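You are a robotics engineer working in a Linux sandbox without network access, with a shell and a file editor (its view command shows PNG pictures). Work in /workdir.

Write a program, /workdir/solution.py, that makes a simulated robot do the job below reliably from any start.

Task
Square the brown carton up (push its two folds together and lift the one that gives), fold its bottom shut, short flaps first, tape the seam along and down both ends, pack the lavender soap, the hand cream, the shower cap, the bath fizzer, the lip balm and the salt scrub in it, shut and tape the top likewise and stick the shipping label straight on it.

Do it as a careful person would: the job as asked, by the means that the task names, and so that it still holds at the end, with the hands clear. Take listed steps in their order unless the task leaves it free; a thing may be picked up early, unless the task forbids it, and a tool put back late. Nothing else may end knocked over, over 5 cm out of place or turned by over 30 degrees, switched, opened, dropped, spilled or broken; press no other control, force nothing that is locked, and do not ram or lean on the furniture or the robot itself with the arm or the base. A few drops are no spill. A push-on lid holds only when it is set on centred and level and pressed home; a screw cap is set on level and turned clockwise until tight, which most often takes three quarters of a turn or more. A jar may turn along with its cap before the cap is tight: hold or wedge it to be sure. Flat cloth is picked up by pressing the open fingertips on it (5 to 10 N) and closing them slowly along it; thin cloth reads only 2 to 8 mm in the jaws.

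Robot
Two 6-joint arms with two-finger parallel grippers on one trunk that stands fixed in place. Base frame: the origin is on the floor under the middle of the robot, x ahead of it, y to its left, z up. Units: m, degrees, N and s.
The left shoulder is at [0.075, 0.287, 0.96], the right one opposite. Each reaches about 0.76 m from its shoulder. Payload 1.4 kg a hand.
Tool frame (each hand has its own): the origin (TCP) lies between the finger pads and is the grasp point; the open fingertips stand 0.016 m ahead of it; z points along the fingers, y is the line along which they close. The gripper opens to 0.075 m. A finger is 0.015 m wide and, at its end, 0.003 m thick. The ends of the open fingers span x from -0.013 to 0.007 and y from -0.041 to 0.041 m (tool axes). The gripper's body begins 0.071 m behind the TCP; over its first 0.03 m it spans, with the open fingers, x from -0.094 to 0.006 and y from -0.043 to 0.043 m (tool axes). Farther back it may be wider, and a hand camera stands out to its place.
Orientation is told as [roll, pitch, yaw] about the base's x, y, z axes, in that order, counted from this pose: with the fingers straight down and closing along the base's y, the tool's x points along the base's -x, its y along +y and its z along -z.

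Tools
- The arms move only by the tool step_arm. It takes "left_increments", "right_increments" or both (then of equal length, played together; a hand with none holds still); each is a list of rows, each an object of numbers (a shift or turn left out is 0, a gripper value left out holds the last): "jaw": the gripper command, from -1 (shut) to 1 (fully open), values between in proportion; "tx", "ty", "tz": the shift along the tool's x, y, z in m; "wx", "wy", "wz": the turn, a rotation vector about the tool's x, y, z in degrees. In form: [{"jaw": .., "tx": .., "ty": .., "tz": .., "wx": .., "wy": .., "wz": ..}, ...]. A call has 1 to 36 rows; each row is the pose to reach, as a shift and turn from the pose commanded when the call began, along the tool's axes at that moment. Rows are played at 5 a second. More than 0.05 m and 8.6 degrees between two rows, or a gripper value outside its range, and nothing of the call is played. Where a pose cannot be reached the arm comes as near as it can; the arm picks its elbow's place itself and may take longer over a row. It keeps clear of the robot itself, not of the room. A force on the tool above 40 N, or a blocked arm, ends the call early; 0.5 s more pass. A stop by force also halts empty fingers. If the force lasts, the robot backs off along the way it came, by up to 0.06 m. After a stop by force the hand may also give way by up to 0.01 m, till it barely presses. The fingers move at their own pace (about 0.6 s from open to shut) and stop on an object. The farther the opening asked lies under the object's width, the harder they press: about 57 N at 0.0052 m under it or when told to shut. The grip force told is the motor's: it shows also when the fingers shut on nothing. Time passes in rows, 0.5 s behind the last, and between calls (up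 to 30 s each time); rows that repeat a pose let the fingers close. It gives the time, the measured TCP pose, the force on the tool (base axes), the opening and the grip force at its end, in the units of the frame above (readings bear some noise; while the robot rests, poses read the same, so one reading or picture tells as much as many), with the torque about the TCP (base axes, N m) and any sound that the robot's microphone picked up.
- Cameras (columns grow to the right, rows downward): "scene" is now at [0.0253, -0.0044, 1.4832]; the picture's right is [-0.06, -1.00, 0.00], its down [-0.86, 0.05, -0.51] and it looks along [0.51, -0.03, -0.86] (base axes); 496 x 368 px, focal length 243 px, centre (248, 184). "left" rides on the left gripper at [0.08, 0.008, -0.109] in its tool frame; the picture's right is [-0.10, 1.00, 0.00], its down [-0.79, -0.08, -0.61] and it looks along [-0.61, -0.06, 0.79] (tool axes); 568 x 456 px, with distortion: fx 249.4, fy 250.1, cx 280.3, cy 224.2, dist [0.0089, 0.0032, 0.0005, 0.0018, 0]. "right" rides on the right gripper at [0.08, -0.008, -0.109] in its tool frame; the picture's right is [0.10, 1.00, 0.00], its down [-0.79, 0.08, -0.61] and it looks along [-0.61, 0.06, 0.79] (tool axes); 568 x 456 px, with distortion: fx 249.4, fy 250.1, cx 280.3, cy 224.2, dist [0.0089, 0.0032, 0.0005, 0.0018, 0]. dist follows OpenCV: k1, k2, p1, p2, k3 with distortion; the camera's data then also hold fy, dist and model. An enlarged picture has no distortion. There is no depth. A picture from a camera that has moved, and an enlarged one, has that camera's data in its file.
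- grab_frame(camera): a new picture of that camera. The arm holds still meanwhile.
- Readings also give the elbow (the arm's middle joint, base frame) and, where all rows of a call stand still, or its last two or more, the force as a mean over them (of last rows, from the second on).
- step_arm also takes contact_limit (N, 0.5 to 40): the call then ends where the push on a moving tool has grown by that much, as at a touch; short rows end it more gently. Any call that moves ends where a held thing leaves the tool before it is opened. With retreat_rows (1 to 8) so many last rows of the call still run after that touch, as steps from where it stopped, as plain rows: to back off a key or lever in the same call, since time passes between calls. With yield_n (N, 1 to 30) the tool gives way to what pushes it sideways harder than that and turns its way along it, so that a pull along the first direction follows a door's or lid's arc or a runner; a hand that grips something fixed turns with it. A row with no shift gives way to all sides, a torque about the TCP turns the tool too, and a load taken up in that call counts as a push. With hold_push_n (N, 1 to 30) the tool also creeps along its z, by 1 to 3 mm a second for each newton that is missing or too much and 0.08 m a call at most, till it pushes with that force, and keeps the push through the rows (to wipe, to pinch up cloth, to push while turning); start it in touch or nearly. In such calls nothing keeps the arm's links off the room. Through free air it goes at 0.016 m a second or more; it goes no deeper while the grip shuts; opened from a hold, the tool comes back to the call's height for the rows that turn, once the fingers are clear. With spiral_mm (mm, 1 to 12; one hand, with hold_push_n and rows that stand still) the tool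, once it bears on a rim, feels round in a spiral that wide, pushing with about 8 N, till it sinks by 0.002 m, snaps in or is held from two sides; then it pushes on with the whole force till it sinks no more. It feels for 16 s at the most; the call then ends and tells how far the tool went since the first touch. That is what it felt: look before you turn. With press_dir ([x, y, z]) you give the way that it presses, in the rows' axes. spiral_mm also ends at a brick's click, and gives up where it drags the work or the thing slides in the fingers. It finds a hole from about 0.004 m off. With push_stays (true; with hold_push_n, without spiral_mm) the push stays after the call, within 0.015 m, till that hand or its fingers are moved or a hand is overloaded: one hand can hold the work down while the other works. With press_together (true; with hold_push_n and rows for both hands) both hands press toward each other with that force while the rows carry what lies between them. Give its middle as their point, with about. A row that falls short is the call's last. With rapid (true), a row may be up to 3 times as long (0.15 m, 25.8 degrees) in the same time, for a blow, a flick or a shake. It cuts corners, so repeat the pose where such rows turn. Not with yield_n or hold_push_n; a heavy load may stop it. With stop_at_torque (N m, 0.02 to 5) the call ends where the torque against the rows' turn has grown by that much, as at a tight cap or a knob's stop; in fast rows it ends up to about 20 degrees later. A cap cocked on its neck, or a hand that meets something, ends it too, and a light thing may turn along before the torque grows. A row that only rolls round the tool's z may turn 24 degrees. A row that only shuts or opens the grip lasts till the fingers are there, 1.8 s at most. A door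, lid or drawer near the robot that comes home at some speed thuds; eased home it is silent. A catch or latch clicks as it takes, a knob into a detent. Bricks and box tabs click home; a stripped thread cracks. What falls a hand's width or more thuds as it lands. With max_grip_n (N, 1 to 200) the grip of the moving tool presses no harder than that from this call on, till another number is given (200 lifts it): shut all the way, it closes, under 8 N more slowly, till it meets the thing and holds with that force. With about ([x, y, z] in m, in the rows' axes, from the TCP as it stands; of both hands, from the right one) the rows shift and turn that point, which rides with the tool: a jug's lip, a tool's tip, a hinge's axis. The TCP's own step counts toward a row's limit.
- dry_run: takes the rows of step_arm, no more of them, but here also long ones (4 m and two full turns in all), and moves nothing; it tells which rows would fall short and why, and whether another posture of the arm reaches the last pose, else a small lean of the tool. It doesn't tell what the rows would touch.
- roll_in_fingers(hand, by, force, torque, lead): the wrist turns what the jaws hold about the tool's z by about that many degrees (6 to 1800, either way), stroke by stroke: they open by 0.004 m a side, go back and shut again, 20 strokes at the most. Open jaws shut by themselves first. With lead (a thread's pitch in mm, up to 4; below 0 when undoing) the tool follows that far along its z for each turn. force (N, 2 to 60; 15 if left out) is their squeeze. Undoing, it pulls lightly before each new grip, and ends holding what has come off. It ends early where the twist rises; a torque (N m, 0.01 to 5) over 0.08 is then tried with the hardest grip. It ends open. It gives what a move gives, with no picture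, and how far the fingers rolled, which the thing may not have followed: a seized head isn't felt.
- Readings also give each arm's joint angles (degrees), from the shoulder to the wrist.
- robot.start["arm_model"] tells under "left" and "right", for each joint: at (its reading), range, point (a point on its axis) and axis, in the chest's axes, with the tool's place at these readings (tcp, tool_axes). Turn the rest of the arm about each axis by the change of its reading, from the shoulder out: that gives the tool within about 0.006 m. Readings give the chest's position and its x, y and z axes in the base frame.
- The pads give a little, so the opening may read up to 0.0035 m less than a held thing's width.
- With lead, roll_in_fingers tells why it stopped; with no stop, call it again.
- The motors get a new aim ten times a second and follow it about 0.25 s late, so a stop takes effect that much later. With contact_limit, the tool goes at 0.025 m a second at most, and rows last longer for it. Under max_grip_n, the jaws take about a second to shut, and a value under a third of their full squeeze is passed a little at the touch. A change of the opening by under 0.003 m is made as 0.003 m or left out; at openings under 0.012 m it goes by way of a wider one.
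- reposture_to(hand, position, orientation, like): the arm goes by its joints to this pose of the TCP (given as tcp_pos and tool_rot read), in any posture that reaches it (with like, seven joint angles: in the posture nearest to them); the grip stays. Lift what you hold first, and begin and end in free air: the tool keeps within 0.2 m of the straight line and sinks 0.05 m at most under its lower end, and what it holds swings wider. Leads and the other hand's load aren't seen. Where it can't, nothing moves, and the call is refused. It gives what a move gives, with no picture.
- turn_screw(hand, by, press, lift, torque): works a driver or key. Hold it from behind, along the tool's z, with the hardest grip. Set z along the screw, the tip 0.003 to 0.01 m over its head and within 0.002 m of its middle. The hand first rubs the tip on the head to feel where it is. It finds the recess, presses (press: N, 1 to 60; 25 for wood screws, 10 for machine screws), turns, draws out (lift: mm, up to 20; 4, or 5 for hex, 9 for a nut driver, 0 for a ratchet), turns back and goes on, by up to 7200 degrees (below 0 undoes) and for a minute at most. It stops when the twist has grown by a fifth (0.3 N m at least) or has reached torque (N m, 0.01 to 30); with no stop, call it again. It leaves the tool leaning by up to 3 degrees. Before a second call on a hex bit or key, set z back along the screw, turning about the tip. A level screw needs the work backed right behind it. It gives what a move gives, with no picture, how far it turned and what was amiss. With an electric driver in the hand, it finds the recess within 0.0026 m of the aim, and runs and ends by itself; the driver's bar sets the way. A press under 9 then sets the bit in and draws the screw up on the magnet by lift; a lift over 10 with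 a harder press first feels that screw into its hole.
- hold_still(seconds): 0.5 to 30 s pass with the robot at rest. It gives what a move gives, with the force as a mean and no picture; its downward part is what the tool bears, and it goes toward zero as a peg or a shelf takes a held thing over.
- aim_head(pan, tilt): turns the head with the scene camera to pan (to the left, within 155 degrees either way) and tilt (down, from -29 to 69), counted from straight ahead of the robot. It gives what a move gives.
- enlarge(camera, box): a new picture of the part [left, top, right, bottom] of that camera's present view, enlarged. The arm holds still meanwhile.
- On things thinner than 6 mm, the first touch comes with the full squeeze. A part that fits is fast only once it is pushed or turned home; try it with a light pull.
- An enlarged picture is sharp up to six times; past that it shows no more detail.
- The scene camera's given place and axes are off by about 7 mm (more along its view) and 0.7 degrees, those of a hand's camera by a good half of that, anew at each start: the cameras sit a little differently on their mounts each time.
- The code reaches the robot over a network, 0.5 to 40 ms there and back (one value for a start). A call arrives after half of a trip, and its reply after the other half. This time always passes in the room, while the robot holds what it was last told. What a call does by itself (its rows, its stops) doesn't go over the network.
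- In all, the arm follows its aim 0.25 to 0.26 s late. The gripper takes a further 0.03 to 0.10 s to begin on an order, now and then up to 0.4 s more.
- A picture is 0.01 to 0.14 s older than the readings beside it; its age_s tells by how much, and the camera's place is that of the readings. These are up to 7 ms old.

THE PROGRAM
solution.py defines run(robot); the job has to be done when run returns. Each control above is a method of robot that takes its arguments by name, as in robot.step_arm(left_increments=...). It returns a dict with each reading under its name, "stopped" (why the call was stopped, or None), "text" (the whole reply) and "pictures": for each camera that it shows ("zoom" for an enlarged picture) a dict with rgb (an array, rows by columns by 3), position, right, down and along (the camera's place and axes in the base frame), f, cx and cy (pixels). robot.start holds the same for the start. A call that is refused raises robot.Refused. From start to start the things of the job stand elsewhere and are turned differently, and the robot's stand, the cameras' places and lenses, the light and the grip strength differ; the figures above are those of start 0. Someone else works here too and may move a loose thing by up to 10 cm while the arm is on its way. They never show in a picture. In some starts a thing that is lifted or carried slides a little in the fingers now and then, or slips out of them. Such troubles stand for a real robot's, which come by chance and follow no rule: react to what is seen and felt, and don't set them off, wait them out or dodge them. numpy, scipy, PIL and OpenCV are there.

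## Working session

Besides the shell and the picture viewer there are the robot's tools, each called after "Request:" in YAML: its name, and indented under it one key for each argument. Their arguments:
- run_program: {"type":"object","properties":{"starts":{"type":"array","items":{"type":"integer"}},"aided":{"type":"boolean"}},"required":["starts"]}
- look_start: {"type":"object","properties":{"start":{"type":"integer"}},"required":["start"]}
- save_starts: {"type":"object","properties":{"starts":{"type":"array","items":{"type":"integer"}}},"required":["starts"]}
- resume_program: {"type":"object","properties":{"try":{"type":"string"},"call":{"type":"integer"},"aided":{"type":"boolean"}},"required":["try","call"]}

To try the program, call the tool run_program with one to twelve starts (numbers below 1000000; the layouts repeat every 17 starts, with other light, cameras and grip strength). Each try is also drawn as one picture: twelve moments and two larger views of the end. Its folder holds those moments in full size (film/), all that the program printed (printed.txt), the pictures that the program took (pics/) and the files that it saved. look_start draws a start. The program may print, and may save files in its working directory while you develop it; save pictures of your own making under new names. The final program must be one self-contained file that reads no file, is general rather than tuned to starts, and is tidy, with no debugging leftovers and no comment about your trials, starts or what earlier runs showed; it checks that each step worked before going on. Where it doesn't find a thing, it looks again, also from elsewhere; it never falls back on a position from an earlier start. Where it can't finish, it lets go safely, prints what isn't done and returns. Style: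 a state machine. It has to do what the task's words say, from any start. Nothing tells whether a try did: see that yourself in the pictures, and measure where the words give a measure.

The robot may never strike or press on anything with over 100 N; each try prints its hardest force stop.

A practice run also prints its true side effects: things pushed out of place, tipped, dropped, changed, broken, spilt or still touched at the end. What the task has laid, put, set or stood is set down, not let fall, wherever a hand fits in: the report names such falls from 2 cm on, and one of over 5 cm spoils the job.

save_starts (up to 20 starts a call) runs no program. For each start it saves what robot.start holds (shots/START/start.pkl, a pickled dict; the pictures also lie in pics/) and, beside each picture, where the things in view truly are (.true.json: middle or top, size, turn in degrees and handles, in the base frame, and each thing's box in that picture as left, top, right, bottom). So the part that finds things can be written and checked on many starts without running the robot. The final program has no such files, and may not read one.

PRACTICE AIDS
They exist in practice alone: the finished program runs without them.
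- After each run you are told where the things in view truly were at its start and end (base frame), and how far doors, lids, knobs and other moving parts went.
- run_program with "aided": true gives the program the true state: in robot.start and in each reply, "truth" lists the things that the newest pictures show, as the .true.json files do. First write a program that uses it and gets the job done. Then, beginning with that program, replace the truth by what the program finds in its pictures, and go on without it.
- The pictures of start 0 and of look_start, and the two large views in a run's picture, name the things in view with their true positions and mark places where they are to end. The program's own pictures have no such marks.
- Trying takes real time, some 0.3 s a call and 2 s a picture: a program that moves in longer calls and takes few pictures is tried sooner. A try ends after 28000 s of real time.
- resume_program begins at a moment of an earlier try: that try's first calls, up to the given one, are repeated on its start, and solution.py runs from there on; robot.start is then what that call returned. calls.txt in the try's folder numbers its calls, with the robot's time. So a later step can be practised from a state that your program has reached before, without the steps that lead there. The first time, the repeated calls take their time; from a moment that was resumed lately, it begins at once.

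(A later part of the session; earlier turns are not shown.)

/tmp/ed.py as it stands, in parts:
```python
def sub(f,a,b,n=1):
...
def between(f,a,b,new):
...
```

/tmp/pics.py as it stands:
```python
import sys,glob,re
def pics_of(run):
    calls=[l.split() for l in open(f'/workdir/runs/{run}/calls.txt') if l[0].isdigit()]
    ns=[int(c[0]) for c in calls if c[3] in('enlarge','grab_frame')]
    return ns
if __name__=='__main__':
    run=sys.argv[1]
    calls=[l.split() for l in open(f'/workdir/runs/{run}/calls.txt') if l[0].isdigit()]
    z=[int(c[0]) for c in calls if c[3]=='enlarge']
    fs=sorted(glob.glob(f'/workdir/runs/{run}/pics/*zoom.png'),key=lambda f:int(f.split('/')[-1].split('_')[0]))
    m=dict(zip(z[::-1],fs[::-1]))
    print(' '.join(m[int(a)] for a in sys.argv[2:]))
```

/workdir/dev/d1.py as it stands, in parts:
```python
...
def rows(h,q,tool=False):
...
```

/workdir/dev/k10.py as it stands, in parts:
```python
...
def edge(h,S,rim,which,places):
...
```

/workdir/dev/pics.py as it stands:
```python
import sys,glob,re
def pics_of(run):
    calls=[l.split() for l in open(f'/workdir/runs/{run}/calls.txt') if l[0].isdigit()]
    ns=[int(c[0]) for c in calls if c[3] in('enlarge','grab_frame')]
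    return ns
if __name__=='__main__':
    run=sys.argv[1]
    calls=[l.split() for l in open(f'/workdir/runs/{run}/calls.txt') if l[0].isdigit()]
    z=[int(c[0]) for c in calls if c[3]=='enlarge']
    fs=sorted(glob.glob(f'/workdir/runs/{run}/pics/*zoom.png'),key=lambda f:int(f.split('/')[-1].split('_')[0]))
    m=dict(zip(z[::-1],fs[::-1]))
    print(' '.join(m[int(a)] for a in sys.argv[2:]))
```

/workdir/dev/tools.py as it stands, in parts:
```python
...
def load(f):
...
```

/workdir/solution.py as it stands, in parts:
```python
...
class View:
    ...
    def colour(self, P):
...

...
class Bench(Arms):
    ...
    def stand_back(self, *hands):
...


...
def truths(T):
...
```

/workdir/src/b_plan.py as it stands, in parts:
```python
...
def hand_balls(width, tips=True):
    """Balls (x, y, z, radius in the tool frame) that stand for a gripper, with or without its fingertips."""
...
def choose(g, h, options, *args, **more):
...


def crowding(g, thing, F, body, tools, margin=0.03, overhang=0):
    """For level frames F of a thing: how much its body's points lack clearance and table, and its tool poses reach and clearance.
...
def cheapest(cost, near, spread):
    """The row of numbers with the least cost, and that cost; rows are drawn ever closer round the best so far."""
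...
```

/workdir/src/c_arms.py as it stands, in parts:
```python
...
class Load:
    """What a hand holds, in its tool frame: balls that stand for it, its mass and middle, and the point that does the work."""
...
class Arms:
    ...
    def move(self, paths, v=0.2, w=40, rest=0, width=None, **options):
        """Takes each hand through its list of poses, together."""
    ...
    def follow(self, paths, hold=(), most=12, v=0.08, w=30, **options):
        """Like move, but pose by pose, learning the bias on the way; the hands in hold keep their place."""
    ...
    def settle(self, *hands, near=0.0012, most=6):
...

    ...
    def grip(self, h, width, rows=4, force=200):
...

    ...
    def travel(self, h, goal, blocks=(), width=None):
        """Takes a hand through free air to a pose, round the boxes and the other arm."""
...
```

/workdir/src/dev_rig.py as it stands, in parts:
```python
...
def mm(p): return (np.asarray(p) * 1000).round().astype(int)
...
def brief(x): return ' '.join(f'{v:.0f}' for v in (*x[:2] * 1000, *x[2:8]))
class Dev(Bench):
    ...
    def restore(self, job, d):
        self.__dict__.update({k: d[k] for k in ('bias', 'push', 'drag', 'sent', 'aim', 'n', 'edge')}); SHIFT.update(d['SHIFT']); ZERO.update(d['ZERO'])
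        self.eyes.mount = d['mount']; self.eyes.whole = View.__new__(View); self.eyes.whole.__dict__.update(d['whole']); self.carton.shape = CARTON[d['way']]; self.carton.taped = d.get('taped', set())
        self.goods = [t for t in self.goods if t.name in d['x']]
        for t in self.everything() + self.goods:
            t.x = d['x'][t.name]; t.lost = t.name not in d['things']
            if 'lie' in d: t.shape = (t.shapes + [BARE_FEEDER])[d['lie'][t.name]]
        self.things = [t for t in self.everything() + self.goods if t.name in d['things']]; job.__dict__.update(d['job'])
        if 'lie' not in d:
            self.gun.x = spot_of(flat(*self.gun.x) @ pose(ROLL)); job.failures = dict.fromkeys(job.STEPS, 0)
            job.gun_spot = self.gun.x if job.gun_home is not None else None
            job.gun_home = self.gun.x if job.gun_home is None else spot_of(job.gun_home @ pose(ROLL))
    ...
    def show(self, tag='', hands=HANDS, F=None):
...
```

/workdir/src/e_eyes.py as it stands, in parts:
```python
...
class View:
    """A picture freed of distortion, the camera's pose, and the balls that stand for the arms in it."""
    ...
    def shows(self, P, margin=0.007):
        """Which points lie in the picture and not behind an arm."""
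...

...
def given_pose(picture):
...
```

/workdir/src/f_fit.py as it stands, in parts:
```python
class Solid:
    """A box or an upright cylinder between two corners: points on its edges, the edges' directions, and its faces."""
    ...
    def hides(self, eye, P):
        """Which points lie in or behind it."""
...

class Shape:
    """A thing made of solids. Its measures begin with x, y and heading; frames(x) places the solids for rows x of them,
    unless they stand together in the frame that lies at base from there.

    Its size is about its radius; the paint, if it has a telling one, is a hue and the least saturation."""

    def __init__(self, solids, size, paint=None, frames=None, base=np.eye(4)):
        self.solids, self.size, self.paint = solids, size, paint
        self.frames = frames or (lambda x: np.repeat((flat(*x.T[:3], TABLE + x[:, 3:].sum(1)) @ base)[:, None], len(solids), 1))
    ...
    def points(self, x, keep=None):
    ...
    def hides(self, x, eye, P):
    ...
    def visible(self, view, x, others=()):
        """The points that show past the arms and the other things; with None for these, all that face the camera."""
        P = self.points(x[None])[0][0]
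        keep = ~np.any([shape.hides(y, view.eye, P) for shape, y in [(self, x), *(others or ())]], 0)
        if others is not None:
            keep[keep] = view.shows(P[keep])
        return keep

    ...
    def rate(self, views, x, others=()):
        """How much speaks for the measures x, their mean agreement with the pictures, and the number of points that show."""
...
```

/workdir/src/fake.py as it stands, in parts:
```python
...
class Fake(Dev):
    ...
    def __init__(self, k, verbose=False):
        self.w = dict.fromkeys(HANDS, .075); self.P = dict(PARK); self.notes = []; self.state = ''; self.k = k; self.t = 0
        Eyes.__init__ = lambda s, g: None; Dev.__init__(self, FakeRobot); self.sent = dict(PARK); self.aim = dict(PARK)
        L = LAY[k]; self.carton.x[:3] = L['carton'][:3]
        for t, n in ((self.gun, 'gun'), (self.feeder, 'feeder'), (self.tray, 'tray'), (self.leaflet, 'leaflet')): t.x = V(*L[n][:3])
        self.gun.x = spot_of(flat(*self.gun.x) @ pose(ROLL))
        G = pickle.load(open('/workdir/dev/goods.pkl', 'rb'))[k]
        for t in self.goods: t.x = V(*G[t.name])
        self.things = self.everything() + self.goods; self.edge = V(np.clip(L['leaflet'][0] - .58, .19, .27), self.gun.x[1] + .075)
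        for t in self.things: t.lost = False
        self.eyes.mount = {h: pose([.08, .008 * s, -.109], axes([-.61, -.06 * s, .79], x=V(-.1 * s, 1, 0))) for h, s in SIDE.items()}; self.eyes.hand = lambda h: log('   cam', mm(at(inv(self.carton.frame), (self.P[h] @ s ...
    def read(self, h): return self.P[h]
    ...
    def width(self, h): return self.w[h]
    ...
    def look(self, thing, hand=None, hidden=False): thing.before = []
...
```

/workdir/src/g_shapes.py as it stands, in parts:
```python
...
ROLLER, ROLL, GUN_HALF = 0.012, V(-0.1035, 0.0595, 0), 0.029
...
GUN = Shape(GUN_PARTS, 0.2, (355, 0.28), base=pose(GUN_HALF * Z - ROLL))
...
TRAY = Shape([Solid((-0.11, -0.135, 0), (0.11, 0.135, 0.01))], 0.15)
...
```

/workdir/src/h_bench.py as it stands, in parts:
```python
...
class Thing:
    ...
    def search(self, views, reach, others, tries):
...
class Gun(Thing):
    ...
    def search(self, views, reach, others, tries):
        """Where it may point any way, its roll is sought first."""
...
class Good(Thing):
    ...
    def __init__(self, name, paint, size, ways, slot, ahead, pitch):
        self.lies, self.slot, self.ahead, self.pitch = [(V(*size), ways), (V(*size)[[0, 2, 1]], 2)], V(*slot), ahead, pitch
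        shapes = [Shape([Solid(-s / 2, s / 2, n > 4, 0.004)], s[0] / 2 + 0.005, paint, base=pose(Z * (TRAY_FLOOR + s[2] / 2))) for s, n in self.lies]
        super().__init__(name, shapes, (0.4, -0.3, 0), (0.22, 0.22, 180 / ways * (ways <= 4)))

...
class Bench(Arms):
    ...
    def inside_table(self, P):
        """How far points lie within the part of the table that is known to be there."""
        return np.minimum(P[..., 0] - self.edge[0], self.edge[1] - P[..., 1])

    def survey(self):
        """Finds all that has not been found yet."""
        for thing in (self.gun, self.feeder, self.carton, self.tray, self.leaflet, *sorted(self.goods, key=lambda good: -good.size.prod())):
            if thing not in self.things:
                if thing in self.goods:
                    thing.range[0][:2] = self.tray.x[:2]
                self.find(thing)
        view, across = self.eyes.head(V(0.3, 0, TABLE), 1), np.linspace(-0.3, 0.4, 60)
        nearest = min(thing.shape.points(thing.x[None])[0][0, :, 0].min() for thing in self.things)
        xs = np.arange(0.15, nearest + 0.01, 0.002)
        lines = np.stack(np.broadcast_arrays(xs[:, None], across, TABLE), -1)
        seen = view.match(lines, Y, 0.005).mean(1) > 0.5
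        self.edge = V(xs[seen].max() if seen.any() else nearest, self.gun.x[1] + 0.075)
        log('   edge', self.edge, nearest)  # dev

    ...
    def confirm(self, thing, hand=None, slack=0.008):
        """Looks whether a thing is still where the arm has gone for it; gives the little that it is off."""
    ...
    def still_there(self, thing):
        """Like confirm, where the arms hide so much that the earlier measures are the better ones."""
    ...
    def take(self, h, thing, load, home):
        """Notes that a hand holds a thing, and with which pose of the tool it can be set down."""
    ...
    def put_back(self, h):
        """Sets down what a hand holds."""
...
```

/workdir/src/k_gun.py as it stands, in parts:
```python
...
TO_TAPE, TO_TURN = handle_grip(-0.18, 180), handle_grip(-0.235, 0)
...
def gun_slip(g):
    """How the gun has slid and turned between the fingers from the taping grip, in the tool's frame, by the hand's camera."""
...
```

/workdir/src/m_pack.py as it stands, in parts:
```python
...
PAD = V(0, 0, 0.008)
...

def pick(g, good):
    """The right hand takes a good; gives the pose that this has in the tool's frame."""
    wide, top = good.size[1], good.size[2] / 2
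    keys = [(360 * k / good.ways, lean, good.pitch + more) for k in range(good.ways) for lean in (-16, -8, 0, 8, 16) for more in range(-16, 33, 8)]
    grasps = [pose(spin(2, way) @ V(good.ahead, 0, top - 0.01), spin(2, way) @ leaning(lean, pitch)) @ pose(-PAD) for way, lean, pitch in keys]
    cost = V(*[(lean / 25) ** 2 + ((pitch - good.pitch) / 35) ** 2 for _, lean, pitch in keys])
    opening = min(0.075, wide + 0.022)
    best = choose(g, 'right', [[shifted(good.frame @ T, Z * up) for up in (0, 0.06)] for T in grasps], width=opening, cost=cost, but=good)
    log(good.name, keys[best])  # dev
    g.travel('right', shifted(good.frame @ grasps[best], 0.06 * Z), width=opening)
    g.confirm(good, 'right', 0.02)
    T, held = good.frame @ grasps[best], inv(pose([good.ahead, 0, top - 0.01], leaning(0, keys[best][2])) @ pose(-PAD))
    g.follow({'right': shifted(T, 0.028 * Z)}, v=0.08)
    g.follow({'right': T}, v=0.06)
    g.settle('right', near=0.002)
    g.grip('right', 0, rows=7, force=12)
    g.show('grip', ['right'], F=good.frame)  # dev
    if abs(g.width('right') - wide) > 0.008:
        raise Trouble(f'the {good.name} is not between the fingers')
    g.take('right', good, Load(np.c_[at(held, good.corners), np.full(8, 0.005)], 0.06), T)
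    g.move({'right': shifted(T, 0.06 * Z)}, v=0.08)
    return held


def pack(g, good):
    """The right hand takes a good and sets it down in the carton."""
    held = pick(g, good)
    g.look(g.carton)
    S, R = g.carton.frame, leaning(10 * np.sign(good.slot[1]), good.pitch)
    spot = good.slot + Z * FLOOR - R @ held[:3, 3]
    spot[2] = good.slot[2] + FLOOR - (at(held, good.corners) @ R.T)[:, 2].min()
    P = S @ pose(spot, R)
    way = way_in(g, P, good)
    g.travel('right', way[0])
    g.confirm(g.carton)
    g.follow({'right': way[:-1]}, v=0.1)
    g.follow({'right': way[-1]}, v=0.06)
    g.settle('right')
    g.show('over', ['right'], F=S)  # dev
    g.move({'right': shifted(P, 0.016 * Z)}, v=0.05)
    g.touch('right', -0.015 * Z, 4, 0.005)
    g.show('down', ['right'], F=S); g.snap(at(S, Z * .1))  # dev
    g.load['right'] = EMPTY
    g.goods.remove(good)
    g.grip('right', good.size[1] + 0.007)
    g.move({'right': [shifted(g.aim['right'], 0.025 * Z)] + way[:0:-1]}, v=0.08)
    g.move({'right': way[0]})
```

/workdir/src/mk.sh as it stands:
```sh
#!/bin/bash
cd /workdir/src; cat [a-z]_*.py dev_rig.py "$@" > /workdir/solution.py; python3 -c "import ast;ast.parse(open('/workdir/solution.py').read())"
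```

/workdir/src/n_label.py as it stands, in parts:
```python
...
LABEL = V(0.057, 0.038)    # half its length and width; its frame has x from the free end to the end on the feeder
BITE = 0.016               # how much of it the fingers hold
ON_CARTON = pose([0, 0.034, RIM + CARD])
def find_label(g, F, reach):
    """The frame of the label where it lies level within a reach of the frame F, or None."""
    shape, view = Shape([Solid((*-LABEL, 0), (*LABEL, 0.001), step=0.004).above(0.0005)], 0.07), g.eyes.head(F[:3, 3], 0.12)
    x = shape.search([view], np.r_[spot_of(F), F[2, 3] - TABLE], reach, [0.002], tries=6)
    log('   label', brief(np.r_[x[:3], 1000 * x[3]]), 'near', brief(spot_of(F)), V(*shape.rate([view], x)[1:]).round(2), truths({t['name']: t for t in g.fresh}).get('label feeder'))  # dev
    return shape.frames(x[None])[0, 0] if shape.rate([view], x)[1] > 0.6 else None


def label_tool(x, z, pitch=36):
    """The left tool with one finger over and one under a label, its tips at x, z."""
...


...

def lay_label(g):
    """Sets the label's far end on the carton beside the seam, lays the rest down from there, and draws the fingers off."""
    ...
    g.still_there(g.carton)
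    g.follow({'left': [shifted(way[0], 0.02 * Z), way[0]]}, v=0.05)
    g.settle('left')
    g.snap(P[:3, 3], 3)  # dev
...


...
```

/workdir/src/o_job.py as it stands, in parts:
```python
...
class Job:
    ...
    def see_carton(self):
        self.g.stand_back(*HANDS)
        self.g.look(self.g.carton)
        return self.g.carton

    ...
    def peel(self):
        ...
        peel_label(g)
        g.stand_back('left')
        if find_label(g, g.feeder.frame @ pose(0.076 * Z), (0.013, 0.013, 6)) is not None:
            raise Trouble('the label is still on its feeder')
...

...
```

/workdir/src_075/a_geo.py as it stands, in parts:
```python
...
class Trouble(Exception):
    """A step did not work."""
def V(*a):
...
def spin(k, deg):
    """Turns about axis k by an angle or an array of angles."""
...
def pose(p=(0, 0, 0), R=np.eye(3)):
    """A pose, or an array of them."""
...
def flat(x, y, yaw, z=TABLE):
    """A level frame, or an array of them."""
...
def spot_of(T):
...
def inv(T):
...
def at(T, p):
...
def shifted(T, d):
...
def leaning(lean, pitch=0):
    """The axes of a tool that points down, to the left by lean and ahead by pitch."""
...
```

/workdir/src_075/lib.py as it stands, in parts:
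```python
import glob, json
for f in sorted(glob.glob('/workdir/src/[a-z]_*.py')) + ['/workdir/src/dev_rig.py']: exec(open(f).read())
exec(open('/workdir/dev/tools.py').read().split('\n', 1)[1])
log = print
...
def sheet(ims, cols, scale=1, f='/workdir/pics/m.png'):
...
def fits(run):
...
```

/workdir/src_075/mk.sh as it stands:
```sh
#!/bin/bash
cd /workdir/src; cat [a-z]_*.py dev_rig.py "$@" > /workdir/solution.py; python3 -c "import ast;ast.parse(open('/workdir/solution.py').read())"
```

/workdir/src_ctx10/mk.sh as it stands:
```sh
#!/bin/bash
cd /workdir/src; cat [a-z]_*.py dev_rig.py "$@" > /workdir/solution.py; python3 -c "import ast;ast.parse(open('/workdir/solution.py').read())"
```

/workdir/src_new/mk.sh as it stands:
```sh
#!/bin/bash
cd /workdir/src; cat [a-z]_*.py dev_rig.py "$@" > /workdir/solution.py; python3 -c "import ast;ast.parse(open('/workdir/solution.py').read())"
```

View /workdir/pics/m.png

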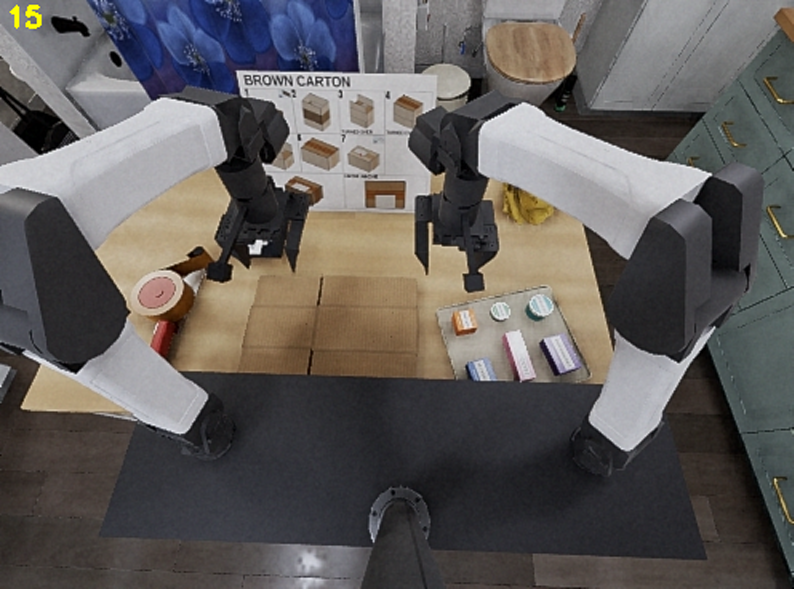

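```bash
cd /workdir/src; cat > /tmp/e5.py <<'E'
exec(open('/tmp/ed.py').read())
sub('f_fit.py','class Shape:','SHELF = Solid((-0.08, -0.425, 0.85), (0.157, 0.425, 0.895))     # the plate that the arms stand on\n\n\nclass Shape:')
sub('f_fit.py',"keep[keep] = view.shows(P[keep])","keep[keep] = view.shows(P[keep]) & ~SHELF.hides(view.eye, P[keep])")
f='m_pack.py'
between(f,'def pick(g','    held = pick(g, good)','''def good_grasp(good, way, lean, pitch):
    return pose(spin(2, way) @ V(good.ahead, 0, good.size[2] / 2 - 0.01), spin(2, way) @ leaning(lean, pitch)) @ pose(-PAD)


def pick(g, good, pitches):
    """The right hand takes a good with one of the pitches, which come with their costs; gives the one."""
    keys = [(360 * k / good.ways, lean, pitch) for k in range(good.ways) for lean in (-16, -8, 0, 8, 16) for pitch in pitches]
    grasps, opening = [good_grasp(good, *key) for key in keys], min(0.075, good.size[1] + 0.022)
    options = [[shifted(good.frame @ T, Z * up) for up in (0, 0.03, 0.06)] for T in grasps]
    best = choose(g, 'right', options, width=opening, cost=V(*[(lean / 25) ** 2 + pitches[pitch] for _, lean, pitch in keys]), but=good)
    log(good.name, keys[best])  # dev
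    g.travel('right', options[best][-1], width=opening)
    g.confirm(good, 'right', 0.02)
    T, held = good.frame @ grasps[best], inv(good_grasp(good, 0, 0, keys[best][2]))
    g.follow({'right': shifted(T, 0.028 * Z)}, v=0.08)
    g.follow({'right': T}, v=0.06)
    g.settle('right', near=0.002)
    g.grip('right', 0, rows=7, force=12)
    g.show('grip', ['right'], F=good.frame)  # dev
    if abs(g.width('right') - good.size[1]) > 0.008:
        raise Trouble(f'the {good.name} is not between the fingers')
    g.take('right', good, Load(np.c_[at(held, good.corners), np.full(8, 0.005)], 0.06), T)
    g.move({'right': shifted(T, 0.06 * Z)}, v=0.08)
    return keys[best][2]


def set_aside(g, good, pitch):
    """Sets a good that could only be taken awkwardly down on the table, where the hand has room for a better grip."""
    near, middle = V(0.42, -0.25, 0), pose(good.size[2] / 2 * Z)
    tools = [('right', [middle @ good_grasp(good, 0, 0, p)], hand_balls(0.07, tips=False)) for p in (pitch, good.pitch)]

    def cost(rows):
        return crowding(g, good, flat(*rows.T), at(middle, good.corners), tools, 0.025) + (((rows - near) / (0.2, 0.2, 90)) ** 2).sum(1)

    good.x, good.awkward = cheapest(cost, near, (0.06, 0.06, 25))[0], {}
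    log('   aside', brief(good.x), cost(good.x[None]))  # dev
    g.load['right'].home = flat(*good.x) @ tools[0][1][0]
    g.put_back('right')


def pack(g, good):
    """The right hand takes a good and sets it down in the carton."""
''')
sub(f,'''    held = pick(g, good)
''','''    pitch = pick(g, good, good.handy | good.awkward)
    if pitch not in good.handy:
        return set_aside(g, good, pitch)
    held = inv(good_grasp(good, 0, 0, pitch))
''')
sub('h_bench.py','''        shapes = [Shape([Solid(-s''','''        self.handy = {pitch + more: (more / 35) ** 2 for more in range(-16, 33, 8)}     # pitches to take it with, and their costs
        self.awkward = {other: 0.9 - other / 200 for other in range(-36, pitch - 16, 6)}
        shapes = [Shape([Solid(-s''')
E
python3 /tmp/e5.py; cat > /tmp/v.py <<'E'
exec(open('/workdir/src/lib.py').read())
LAY = pickle.load(open('/workdir/dev/lay2.pkl', 'rb')); G=pickle.load(open('/workdir/dev/goods.pkl', 'rb'))
for k in range(17):
    pic=load(f'/workdir/shots/{k}/pics/000_scene.png'); v=View(pic,given_pose(pic),(np.zeros((0,3)),np.zeros(0)))
    x=TRAY.search([v],V(.43,-.3,0),(.18,.18,90),(),(),8); m=np.mean([g[:2] for g in G[k].values()],0)
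    print(k,brief(V(*LAY[k]['tray'][:3])),'|',brief(x),round(TRAY.rate([v],x)[1],2),'| goods mean',mm(m))
    if k==15: LAY[k]['tray']=V(.283,-.226,15); pickle.dump(LAY,open('/workdir/dev/lay2.pkl','wb'))
E
python3 /tmp/v.py
```

```text
0 507 -262 122 | 513 -249 -58 0.85 | goods mean [ 503 -256]
1 472 -298 -96 | 472 -307 85 0.51 | goods mean [ 472 -305]
2 448 -232 60 | 450 -240 61 0.75 | goods mean [ 451 -226]
3 353 -213 -171 | 353 -214 10 0.78 | goods mean [ 346 -214]
4 354 -331 -90 | 342 -331 91 0.69 | goods mean [ 354 -338]
5 452 -306 71 | 454 -306 72 0.63 | goods mean [ 451 -282]
6 443 -377 22 | 439 -371 23 0.65 | goods mean [ 449 -374]
7 447 -268 131 | 464 -283 -50 0.63 | goods mean [ 442 -263]
8 432 -314 87 | 431 -312 -92 0.65 | goods mean [ 432 -307]
9 367 -280 -110 | 375 -271 71 0.56 | goods mean [ 365 -286]
10 432 -309 71 | 448 -318 71 0.7 | goods mean [ 434 -302]
11 391 -342 -4 | 400 -327 -3 0.73 | goods mean [ 398 -342]
12 410 -257 -23 | 429 -254 -24 0.73 | goods mean [ 417 -259]
13 385 -243 0 | 385 -243 0 0.69 | goods mean [ 390 -241]
14 466 -231 40 | 466 -231 40 0.76 | goods mean [ 465 -226]
15 299 -174 -1 | 266 -234 15 0.72 | goods mean [ 277 -224]
16 465 -326 37 | 467 -327 36 0.7 | goods mean [ 470 -321]
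```

```bash
cd /workdir/src; python3 - <<'E'
import pickle, numpy as np
LAY = pickle.load(open('/workdir/dev/lay2.pkl', 'rb')); LAY[15]['tray']=np.array([.272,-.228,15.]); pickle.dump(LAY,open('/workdir/dev/lay2.pkl','wb'))
E
python3 fake.py 15 v > /tmp/f15.txt; grep -E "lay out|slide_flat|push_folds|stand_up|clasp" /tmp/f15.txt | cut -c1-200;  sed -n '/== pack/,/== near_flap^/p' /tmp/f15.txt | cut -c1-120; tail -6 /tmp/f15.txt | cut -c1-250
```

```text
   lay out [0.29 0.23 0.  ] (np.float64(0.015), np.float64(33.880550606421316)) -> [0.3417 0.1851 5.802  0.1084] 1.8247895482371048
   choose slide_flat left 21 room 40 clear 26 apart 60
   choose slide_flat right 1 room 35 clear 28 apart 60
   lay out [0.3417 0.1851 5.802 ] (np.float64(0.12), np.float64(1.6973945335466836)) -> [0.339  0.1872 5.3596 0.0844] 2.9154184104059633
   choose push_folds left 1 room 43 clear 12 apart 60
   choose push_folds right 3 room 18 clear 23 apart 60
   choose stand_up right 47 room 22 clear 11 apart 60
   clasp left 420 50 2 0 0.56 14 10
   clasp right 420 50 2 0 0.4 13 13
   clasp left 420 50 2 90 0.48 9 14
   clasp right 420 50 2 90 0.92 17 10
   choose stand_up left 82 room 21 clear 60 apart 60
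== pack^ 315 38 18 90 0 0 0 0
   choose pick right 24 room 40 clear 18 apart 60
lavender soap (0.0, 0, -6)
   choose way_in right 13 room 17 clear 7 apart 60
   way (15, 0) [17. 19. 19. 21. 28.]
== pack^ 315 38 18 90 0 0 0 0
   choose pick right 39 room 38 clear 11 apart 60
hand cream (0.0, 0, -12)
   aside 457 -225 -34 [0.2086]
== pack^ 315 38 18 90 0 0 0 0
   choose pick right 16 room 45 clear 36 apart 60
hand cream (0.0, 0, 18)
   choose way_in right 6 room 29 clear -0 apart 60
   way (5, 0.02) [29. 33. 35. 38. 39.]
== pack^ 315 38 18 90 0 0 0 0
   choose pick right 42 room 27 clear 4 apart 60
shower cap (0.0, 0, -30)
   aside 371 -400 6 [0.7014]
== pack^ 315 38 18 90 0 0 0 0
   choose pick right 16 room 25 clear 23 apart 60
shower cap (0.0, 0, 38)
   choose way_in right 1 room 28 clear 2 apart 60
   way (0, 0) [28. 36. 42. 46. 52.]
== pack^ 315 38 18 90 0 0 0 0
   choose pick right 22 room 36 clear 22 apart 60
bath fizzer (0.0, 0, -5)
   choose way_in right 20 room 17 clear 9 apart 60
   way (25, -0.02) [17. 18. 18. 22. 33.]
== pack^ 315 38 18 90 0 0 0 0
   choose pick right 146 room 51 clear 17 apart 60
lip balm (30.0, 0, 5)
   choose way_in right 13 room 18 clear 8 apart 60
   way (15, 0) [18. 18. 18. 18. 24.]
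== pack^ 315 38 18 90 0 0 0 0
   choose pick right 22 room 37 clear 32 apart 60
salt scrub (0.0, 0, -5)
   choose way_in right 17 room 30 clear 13 apart 60
   way (20, 0) [30. 32. 33. 37. 40.]
== near_flap^ 315 38 18 90 0 0 0 0
== tidy^ 422 57 37 90 90 90 90 90
   move gun 361 522 -48 -> 349 526 2 2 1.15
The job is done.
--- 15 robot 856s cpu 26s high 1.08
    tip_over: l clear 4@travel:carry/label feeder «lf.swing({h: way}, width=None if width i»
    pack^: r clear -3@pick/bath fizzer «grip('right', 0, rows=7, force=12)»
```

```bash
cd /workdir/src; cat > /tmp/e5.py <<'E'
exec(open('/tmp/ed.py').read())
sub('h_bench.py',"return np.minimum(P[..., 0] - self.edge[0], self.edge[1] - P[..., 1])","return np.min([P[..., 0] - self.edge[0], self.edge[1] - P[..., 1], P[..., 1] - self.edge[2]], 0)")
sub('h_bench.py',"        nearest = min(thing.shape.points(thing.x[None])[0][0, :, 0].min() for thing in self.things)\n","        nearest, rightmost, _ = np.min([thing.shape.points(thing.x[None])[0][0].min(0) for thing in self.things], 0)\n")
sub('h_bench.py',"self.gun.x[1] + 0.075)","self.gun.x[1] + 0.075, rightmost)")
sub('fake.py',"self.gun.x[1] + .075)","self.gun.x[1] + .075, TRAY.points(self.tray.x[None])[0][0, :, 1].min())")
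sub('dev_rig.py',"        if 'lie' not in d:\n","        if 'lie' not in d:\n            self.edge = np.r_[self.edge, -.4]\n")
E
python3 /tmp/e5.py; python3 fake.py 15 v | grep -E "aside|TROUBLE|clear -" | cut -c1-150
grep -n -E "snap|see carton|see label|^==" ../runs/075_start11/log.txt | tail -22 | cut -c1-130
```

```text
   choose leave left 2 room 20 clear -2 apart 18
   aside 457 -225 -34 [0.2086]
   choose way_in right 6 room 29 clear -0 apart 60
   aside 449 -231 -54 [0.3982]
   choose leave left 2 room 19 clear -2 apart 24
    pack^: r clear -3@pick/bath fizzer «grip('right', 0, rows=7, force=12)»
402:      [718] snap 405 15 33 89 87 54 88 38
404:      [722] snap 405 15 33 89 90 90 90 38
405:      [726] see carton: 407 17 33 90 88 49 83 38 r0.71 n311 (172) (173) | true 405 15 33 89 87 46 87 38
406:== tape call 726 t 950 cpu 122
410:      [732] snap 410 12 33 89 90 90 90 38
412:      [738] snap 410 12 33 89 90 90 90 90
421:      [756] snap 410 12 33 89 90 90 90 90
432:      [765] snap 410 12 33 89 90 90 90 90
454:      [785] snap 410 12 33 89 90 90 90 90
461:   call 796 | heard: snap
462:      [804] see carton: 412 14 33 90 90 90 90 90 r0.51 n271 | true 410 12 33 89 90 90 90 90
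463:      [805] see carton: 412 15 33 90 90 90 90 90 r0.52 n542 | true 410 12 33 89 90 90 90 90
465:== label call 806 t 1068 cpu 126
467:      [808] see label feeder: 586 221 -9 r0.80 n158 | true 589 221 -9
469:      [815] snap 410 12 33 89 90 90 nan 90
470:      [817] snap 410 12 33 89 90 90 nan 90
471:      [818] see carton: 411 14 33 90 90 90 90 90 r0.51 n271 | true 410 12 33 89 90 90 nan 90
472:      [819] see carton: 412 14 33 90 90 90 90 90 r0.50 n542 | true 410 12 33 89 90 90 nan 90
473:      [827] snap 410 12 33 89 90 90 90 90
475:      [832] snap 408 12 32 89 90 90 90 90
476:      [835] snap 409 13 33 89 90 90 90 90
481:== tidy call 851 t 1122 cpu 129
```

```bash
cd /workdir/src; cat > /tmp/v.py <<'E'
exec(open('/workdir/src/lib.py').read())
import subprocess
class G:
    fresh=[]; n=0
    class eyes: pass
ims=[]
for run in ('075_start11','075_start5','075_start10'):
    L=open(f'/workdir/runs/{run}/log.txt').read(); part=L[L.index('== label'):L.index('== tidy')]; calls=re.findall(r'\[(\d+)\] snap',part) if (re:=__import__('re')) else 0
    files=subprocess.run(['python3','dev/pics.py',run,calls[1],calls[-1]],cwd='/workdir',capture_output=True,text=True).stdout.split()
    for n,name,way,x0,x,true,vs in fits(run):
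        if name=='label feeder' and n<60: fx,fv=x,vs[-1]
        if name=='carton': cx,cv=x,vs[0]
    def V_(f): return View(load('/workdir/'+f if f[0]!='/' else f),cv.T,(np.zeros((0,3)),np.zeros(0)))
    for v,F,reach in ((fv,flat(*fx)@pose(.076*Z),(.013,.013,6)),(V_(files[0]),flat(*fx)@pose(.076*Z),(.013,.013,6)),(V_(files[1]),flat(*cx[:3])@ON_CARTON,(.04,.04,20)),(cv,flat(*cx[:3])@ON_CARTON,(.04,.04,20))):
        G.eyes.head=lambda p,r: v; t=time.time(); r=find_label(G,F,reach); ims.append(cv2.resize(v.rgb,(330,245)))
sheet(ims,4)
# the slip fit runs through
for n,name,way,x0,x,true,vs in fits('075_start6'):
    if n==321: G.eyes.hand=lambda h: vs0; vs0=vs[0]; F=GUN.frames(spot_of(flat(*x)@pose(ROLL))[None])[0,0]
os.chdir('/tmp')
for d,a in ((0,0),(.004,3),(0,-8),(.003,20)):
    G.tcp=lambda h: F@TO_TAPE@pose(d*X,spin(1,a)); gun_slip(G)
E
python3 /tmp/v.py
```

```text
   label 585 221 -10 78 near 587 222 -9 [ 0.97 94.  ] None
   label 610 236 -10 79 near 587 222 -9 [ 0.64 94.  ] None
   label 391 44 32 106 near 393 43 33 [ 0.69 94.  ] None
   label 337 38 33 101 near 393 43 33 [ 0.63 94.  ] None
   label 634 306 12 75 near 635 306 12 [ 0.95 94.  ] None
   label 651 289 9 76 near 635 306 12 [ 0.55 94.  ] None
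   label 406 39 37 105 near 405 36 37 [ 0.64 94.  ] None
   label 384 55 36 102 near 405 36 37 [ 0.55 94.  ] None
   label 600 248 -4 75 near 600 248 -4 [ 0.95 94.  ] None
   label 621 225 -5 75 near 600 248 -4 [ 0.57 94.  ] None
   label 392 48 35 106 near 390 46 35 [ 0.57 94.  ] None
   label 332 38 36 105 near 390 46 35 [ 0.64 94.  ] None
   slip [0 0] 0.1 rate [  0.83 167.  ] roller [0 0 0]
   slip [ 0 -4] -2.9 rate [  0.83 167.  ] roller [-4  0  9]
   slip [0 0] 8.0 rate [  0.83 167.  ] roller [ -2   0 -25]
   slip [-1 -3] -19.9 rate [  0.83 167.  ] roller [-13   0  61]
```

View /workdir/pics/m.png

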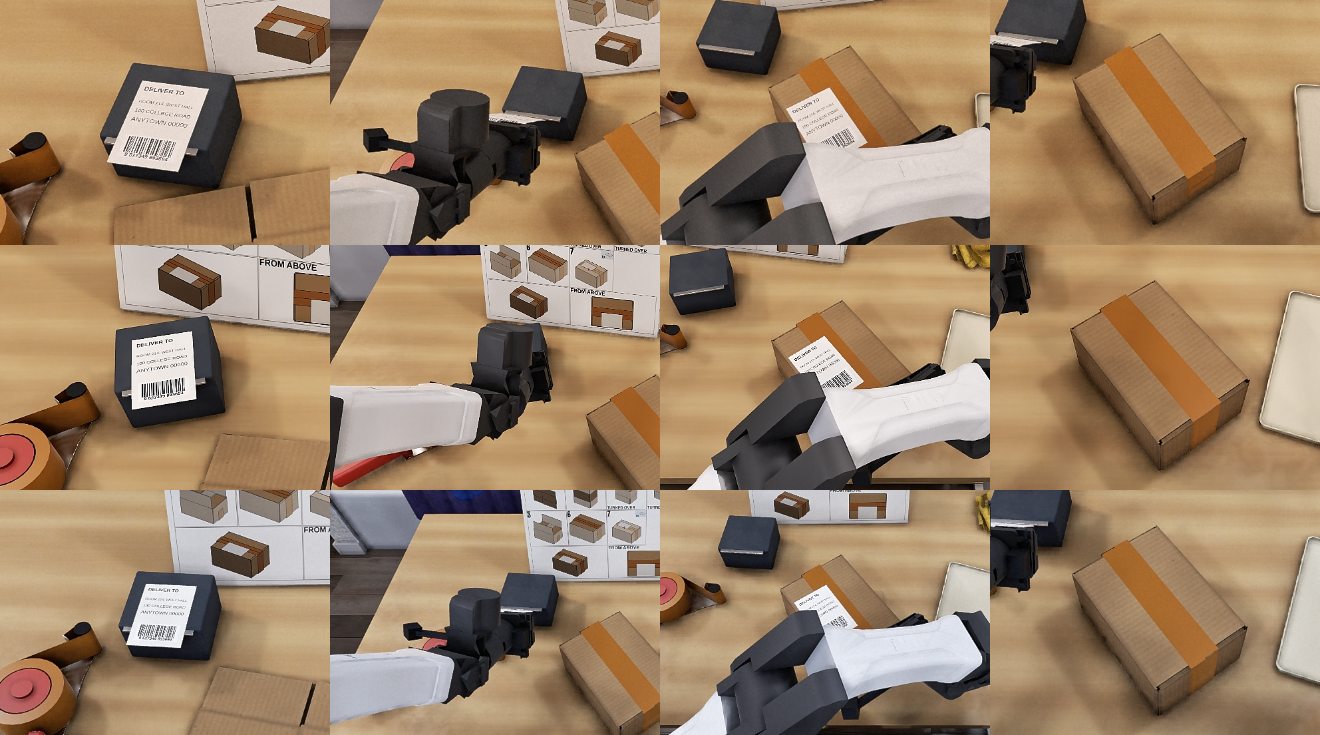

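```bash
cd /workdir/src; cat > /tmp/e5.py <<'E'
exec(open('/tmp/ed.py').read())
f='n_label.py'
between(f,"    log('   label'","def label_tool",'''    L, rim = shape.frames(x[None])[0, 0], shape.solids[0].points
    inside, outside = (view.colour(at(L, rim * size)).min(1) for size in (0.88, 1.15))
    log('   label', brief(np.r_[x[:3], 1000 * x[3]]), 'near', brief(spot_of(F)), V(*shape.rate([view], x)[1:]).round(2), np.percentile(inside / outside, 35).round(2), truths({t['name']: t for t in g.fresh}).get('label feeder'))  # dev
    return L if shape.rate([view], x)[1] > 0.5 and np.percentile(inside / outside, 35) > 1.3 else None


''')
between(f,"def lay_label","    g.follow({'left': [shifted(way[0], 0.02",'''def laying_way(g):
    free = 2 * LABEL[0] - BITE + 0.002
    return [g.carton.frame @ ON_CARTON @ label_tool(LABEL[0] - np.sqrt(free ** 2 - z * z), z) for z in (0.068, 0.05, 0.03, 0.015, 0.009)]


def lay_label(g):
    """Sets the label's far end on the carton beside the seam, lays the rest down from there, and draws the fingers off."""
    P, way = g.carton.frame @ ON_CARTON, laying_way(g)
    g.travel('left', shifted(way[0], 0.04 * Z))
    g.still_there(g.carton)
''')
sub('o_job.py',"""        g.stand_back('left')
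        if find_label""","""        g.travel('left', shifted(laying_way(g)[0], 0.04 * Z))
        if find_label""")
sub('o_job.py',"""        self.g.look(self.g.carton)
        lay_label""","""        lay_label""")
E
python3 /tmp/e5.py; python3 /tmp/v.py | grep label; python3 fake.py 3 | cut -c1-200; ./mk.sh x3.py; python3 -m pyflakes /workdir/solution.py 2>&1 | head; cp -r /workdir/src /workdir/src_076
```

```text
   label 585 221 -10 78 near 587 222 -9 [ 0.97 94.  ] 3.12 None
   label 610 236 -10 79 near 587 222 -9 [ 0.64 94.  ] 0.64 None
   label 391 44 32 106 near 393 43 33 [ 0.69 94.  ] 2.18 None
   label 337 38 33 101 near 393 43 33 [ 0.63 94.  ] 1.0 None
   label 634 306 12 75 near 635 306 12 [ 0.95 94.  ] 3.53 None
   label 651 289 9 76 near 635 306 12 [ 0.55 94.  ] 0.63 None
   label 406 39 37 105 near 405 36 37 [ 0.64 94.  ] 2.03 None
   label 384 55 36 102 near 405 36 37 [ 0.55 94.  ] 0.98 None
   label 600 248 -4 75 near 600 248 -4 [ 0.95 94.  ] 3.86 None
   label 621 225 -5 75 near 600 248 -4 [ 0.57 94.  ] 0.92 None
   label 392 48 35 106 near 390 46 35 [ 0.57 94.  ] 1.16 None
   label 332 38 36 105 near 390 46 35 [ 0.64 94.  ] 1.01 None
The job is done.
--- 3 robot 827s cpu 26s high 1.08 | square 342 214 3 | overbend 345 139 3 | far_flap 375 77 33 | pack^ 317 38 17 | far_flap^ 406 84 37
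python3.13: No module named pyflakes
```

```bash
cd /workdir && ls runs | tail -5 && wc -l solution.py && cd src && ./mk.sh x3.py && cd .. && python3 -c "import ast;ast.parse(open('solution.py').read())" && cat src/x3.py
```

```text
074_start9
075_start10
075_start11
075_start5
075_start6
2575 solution.py
def trial(g, job):
    g.strict = False; job.TRIES = 2
    job.run()
```

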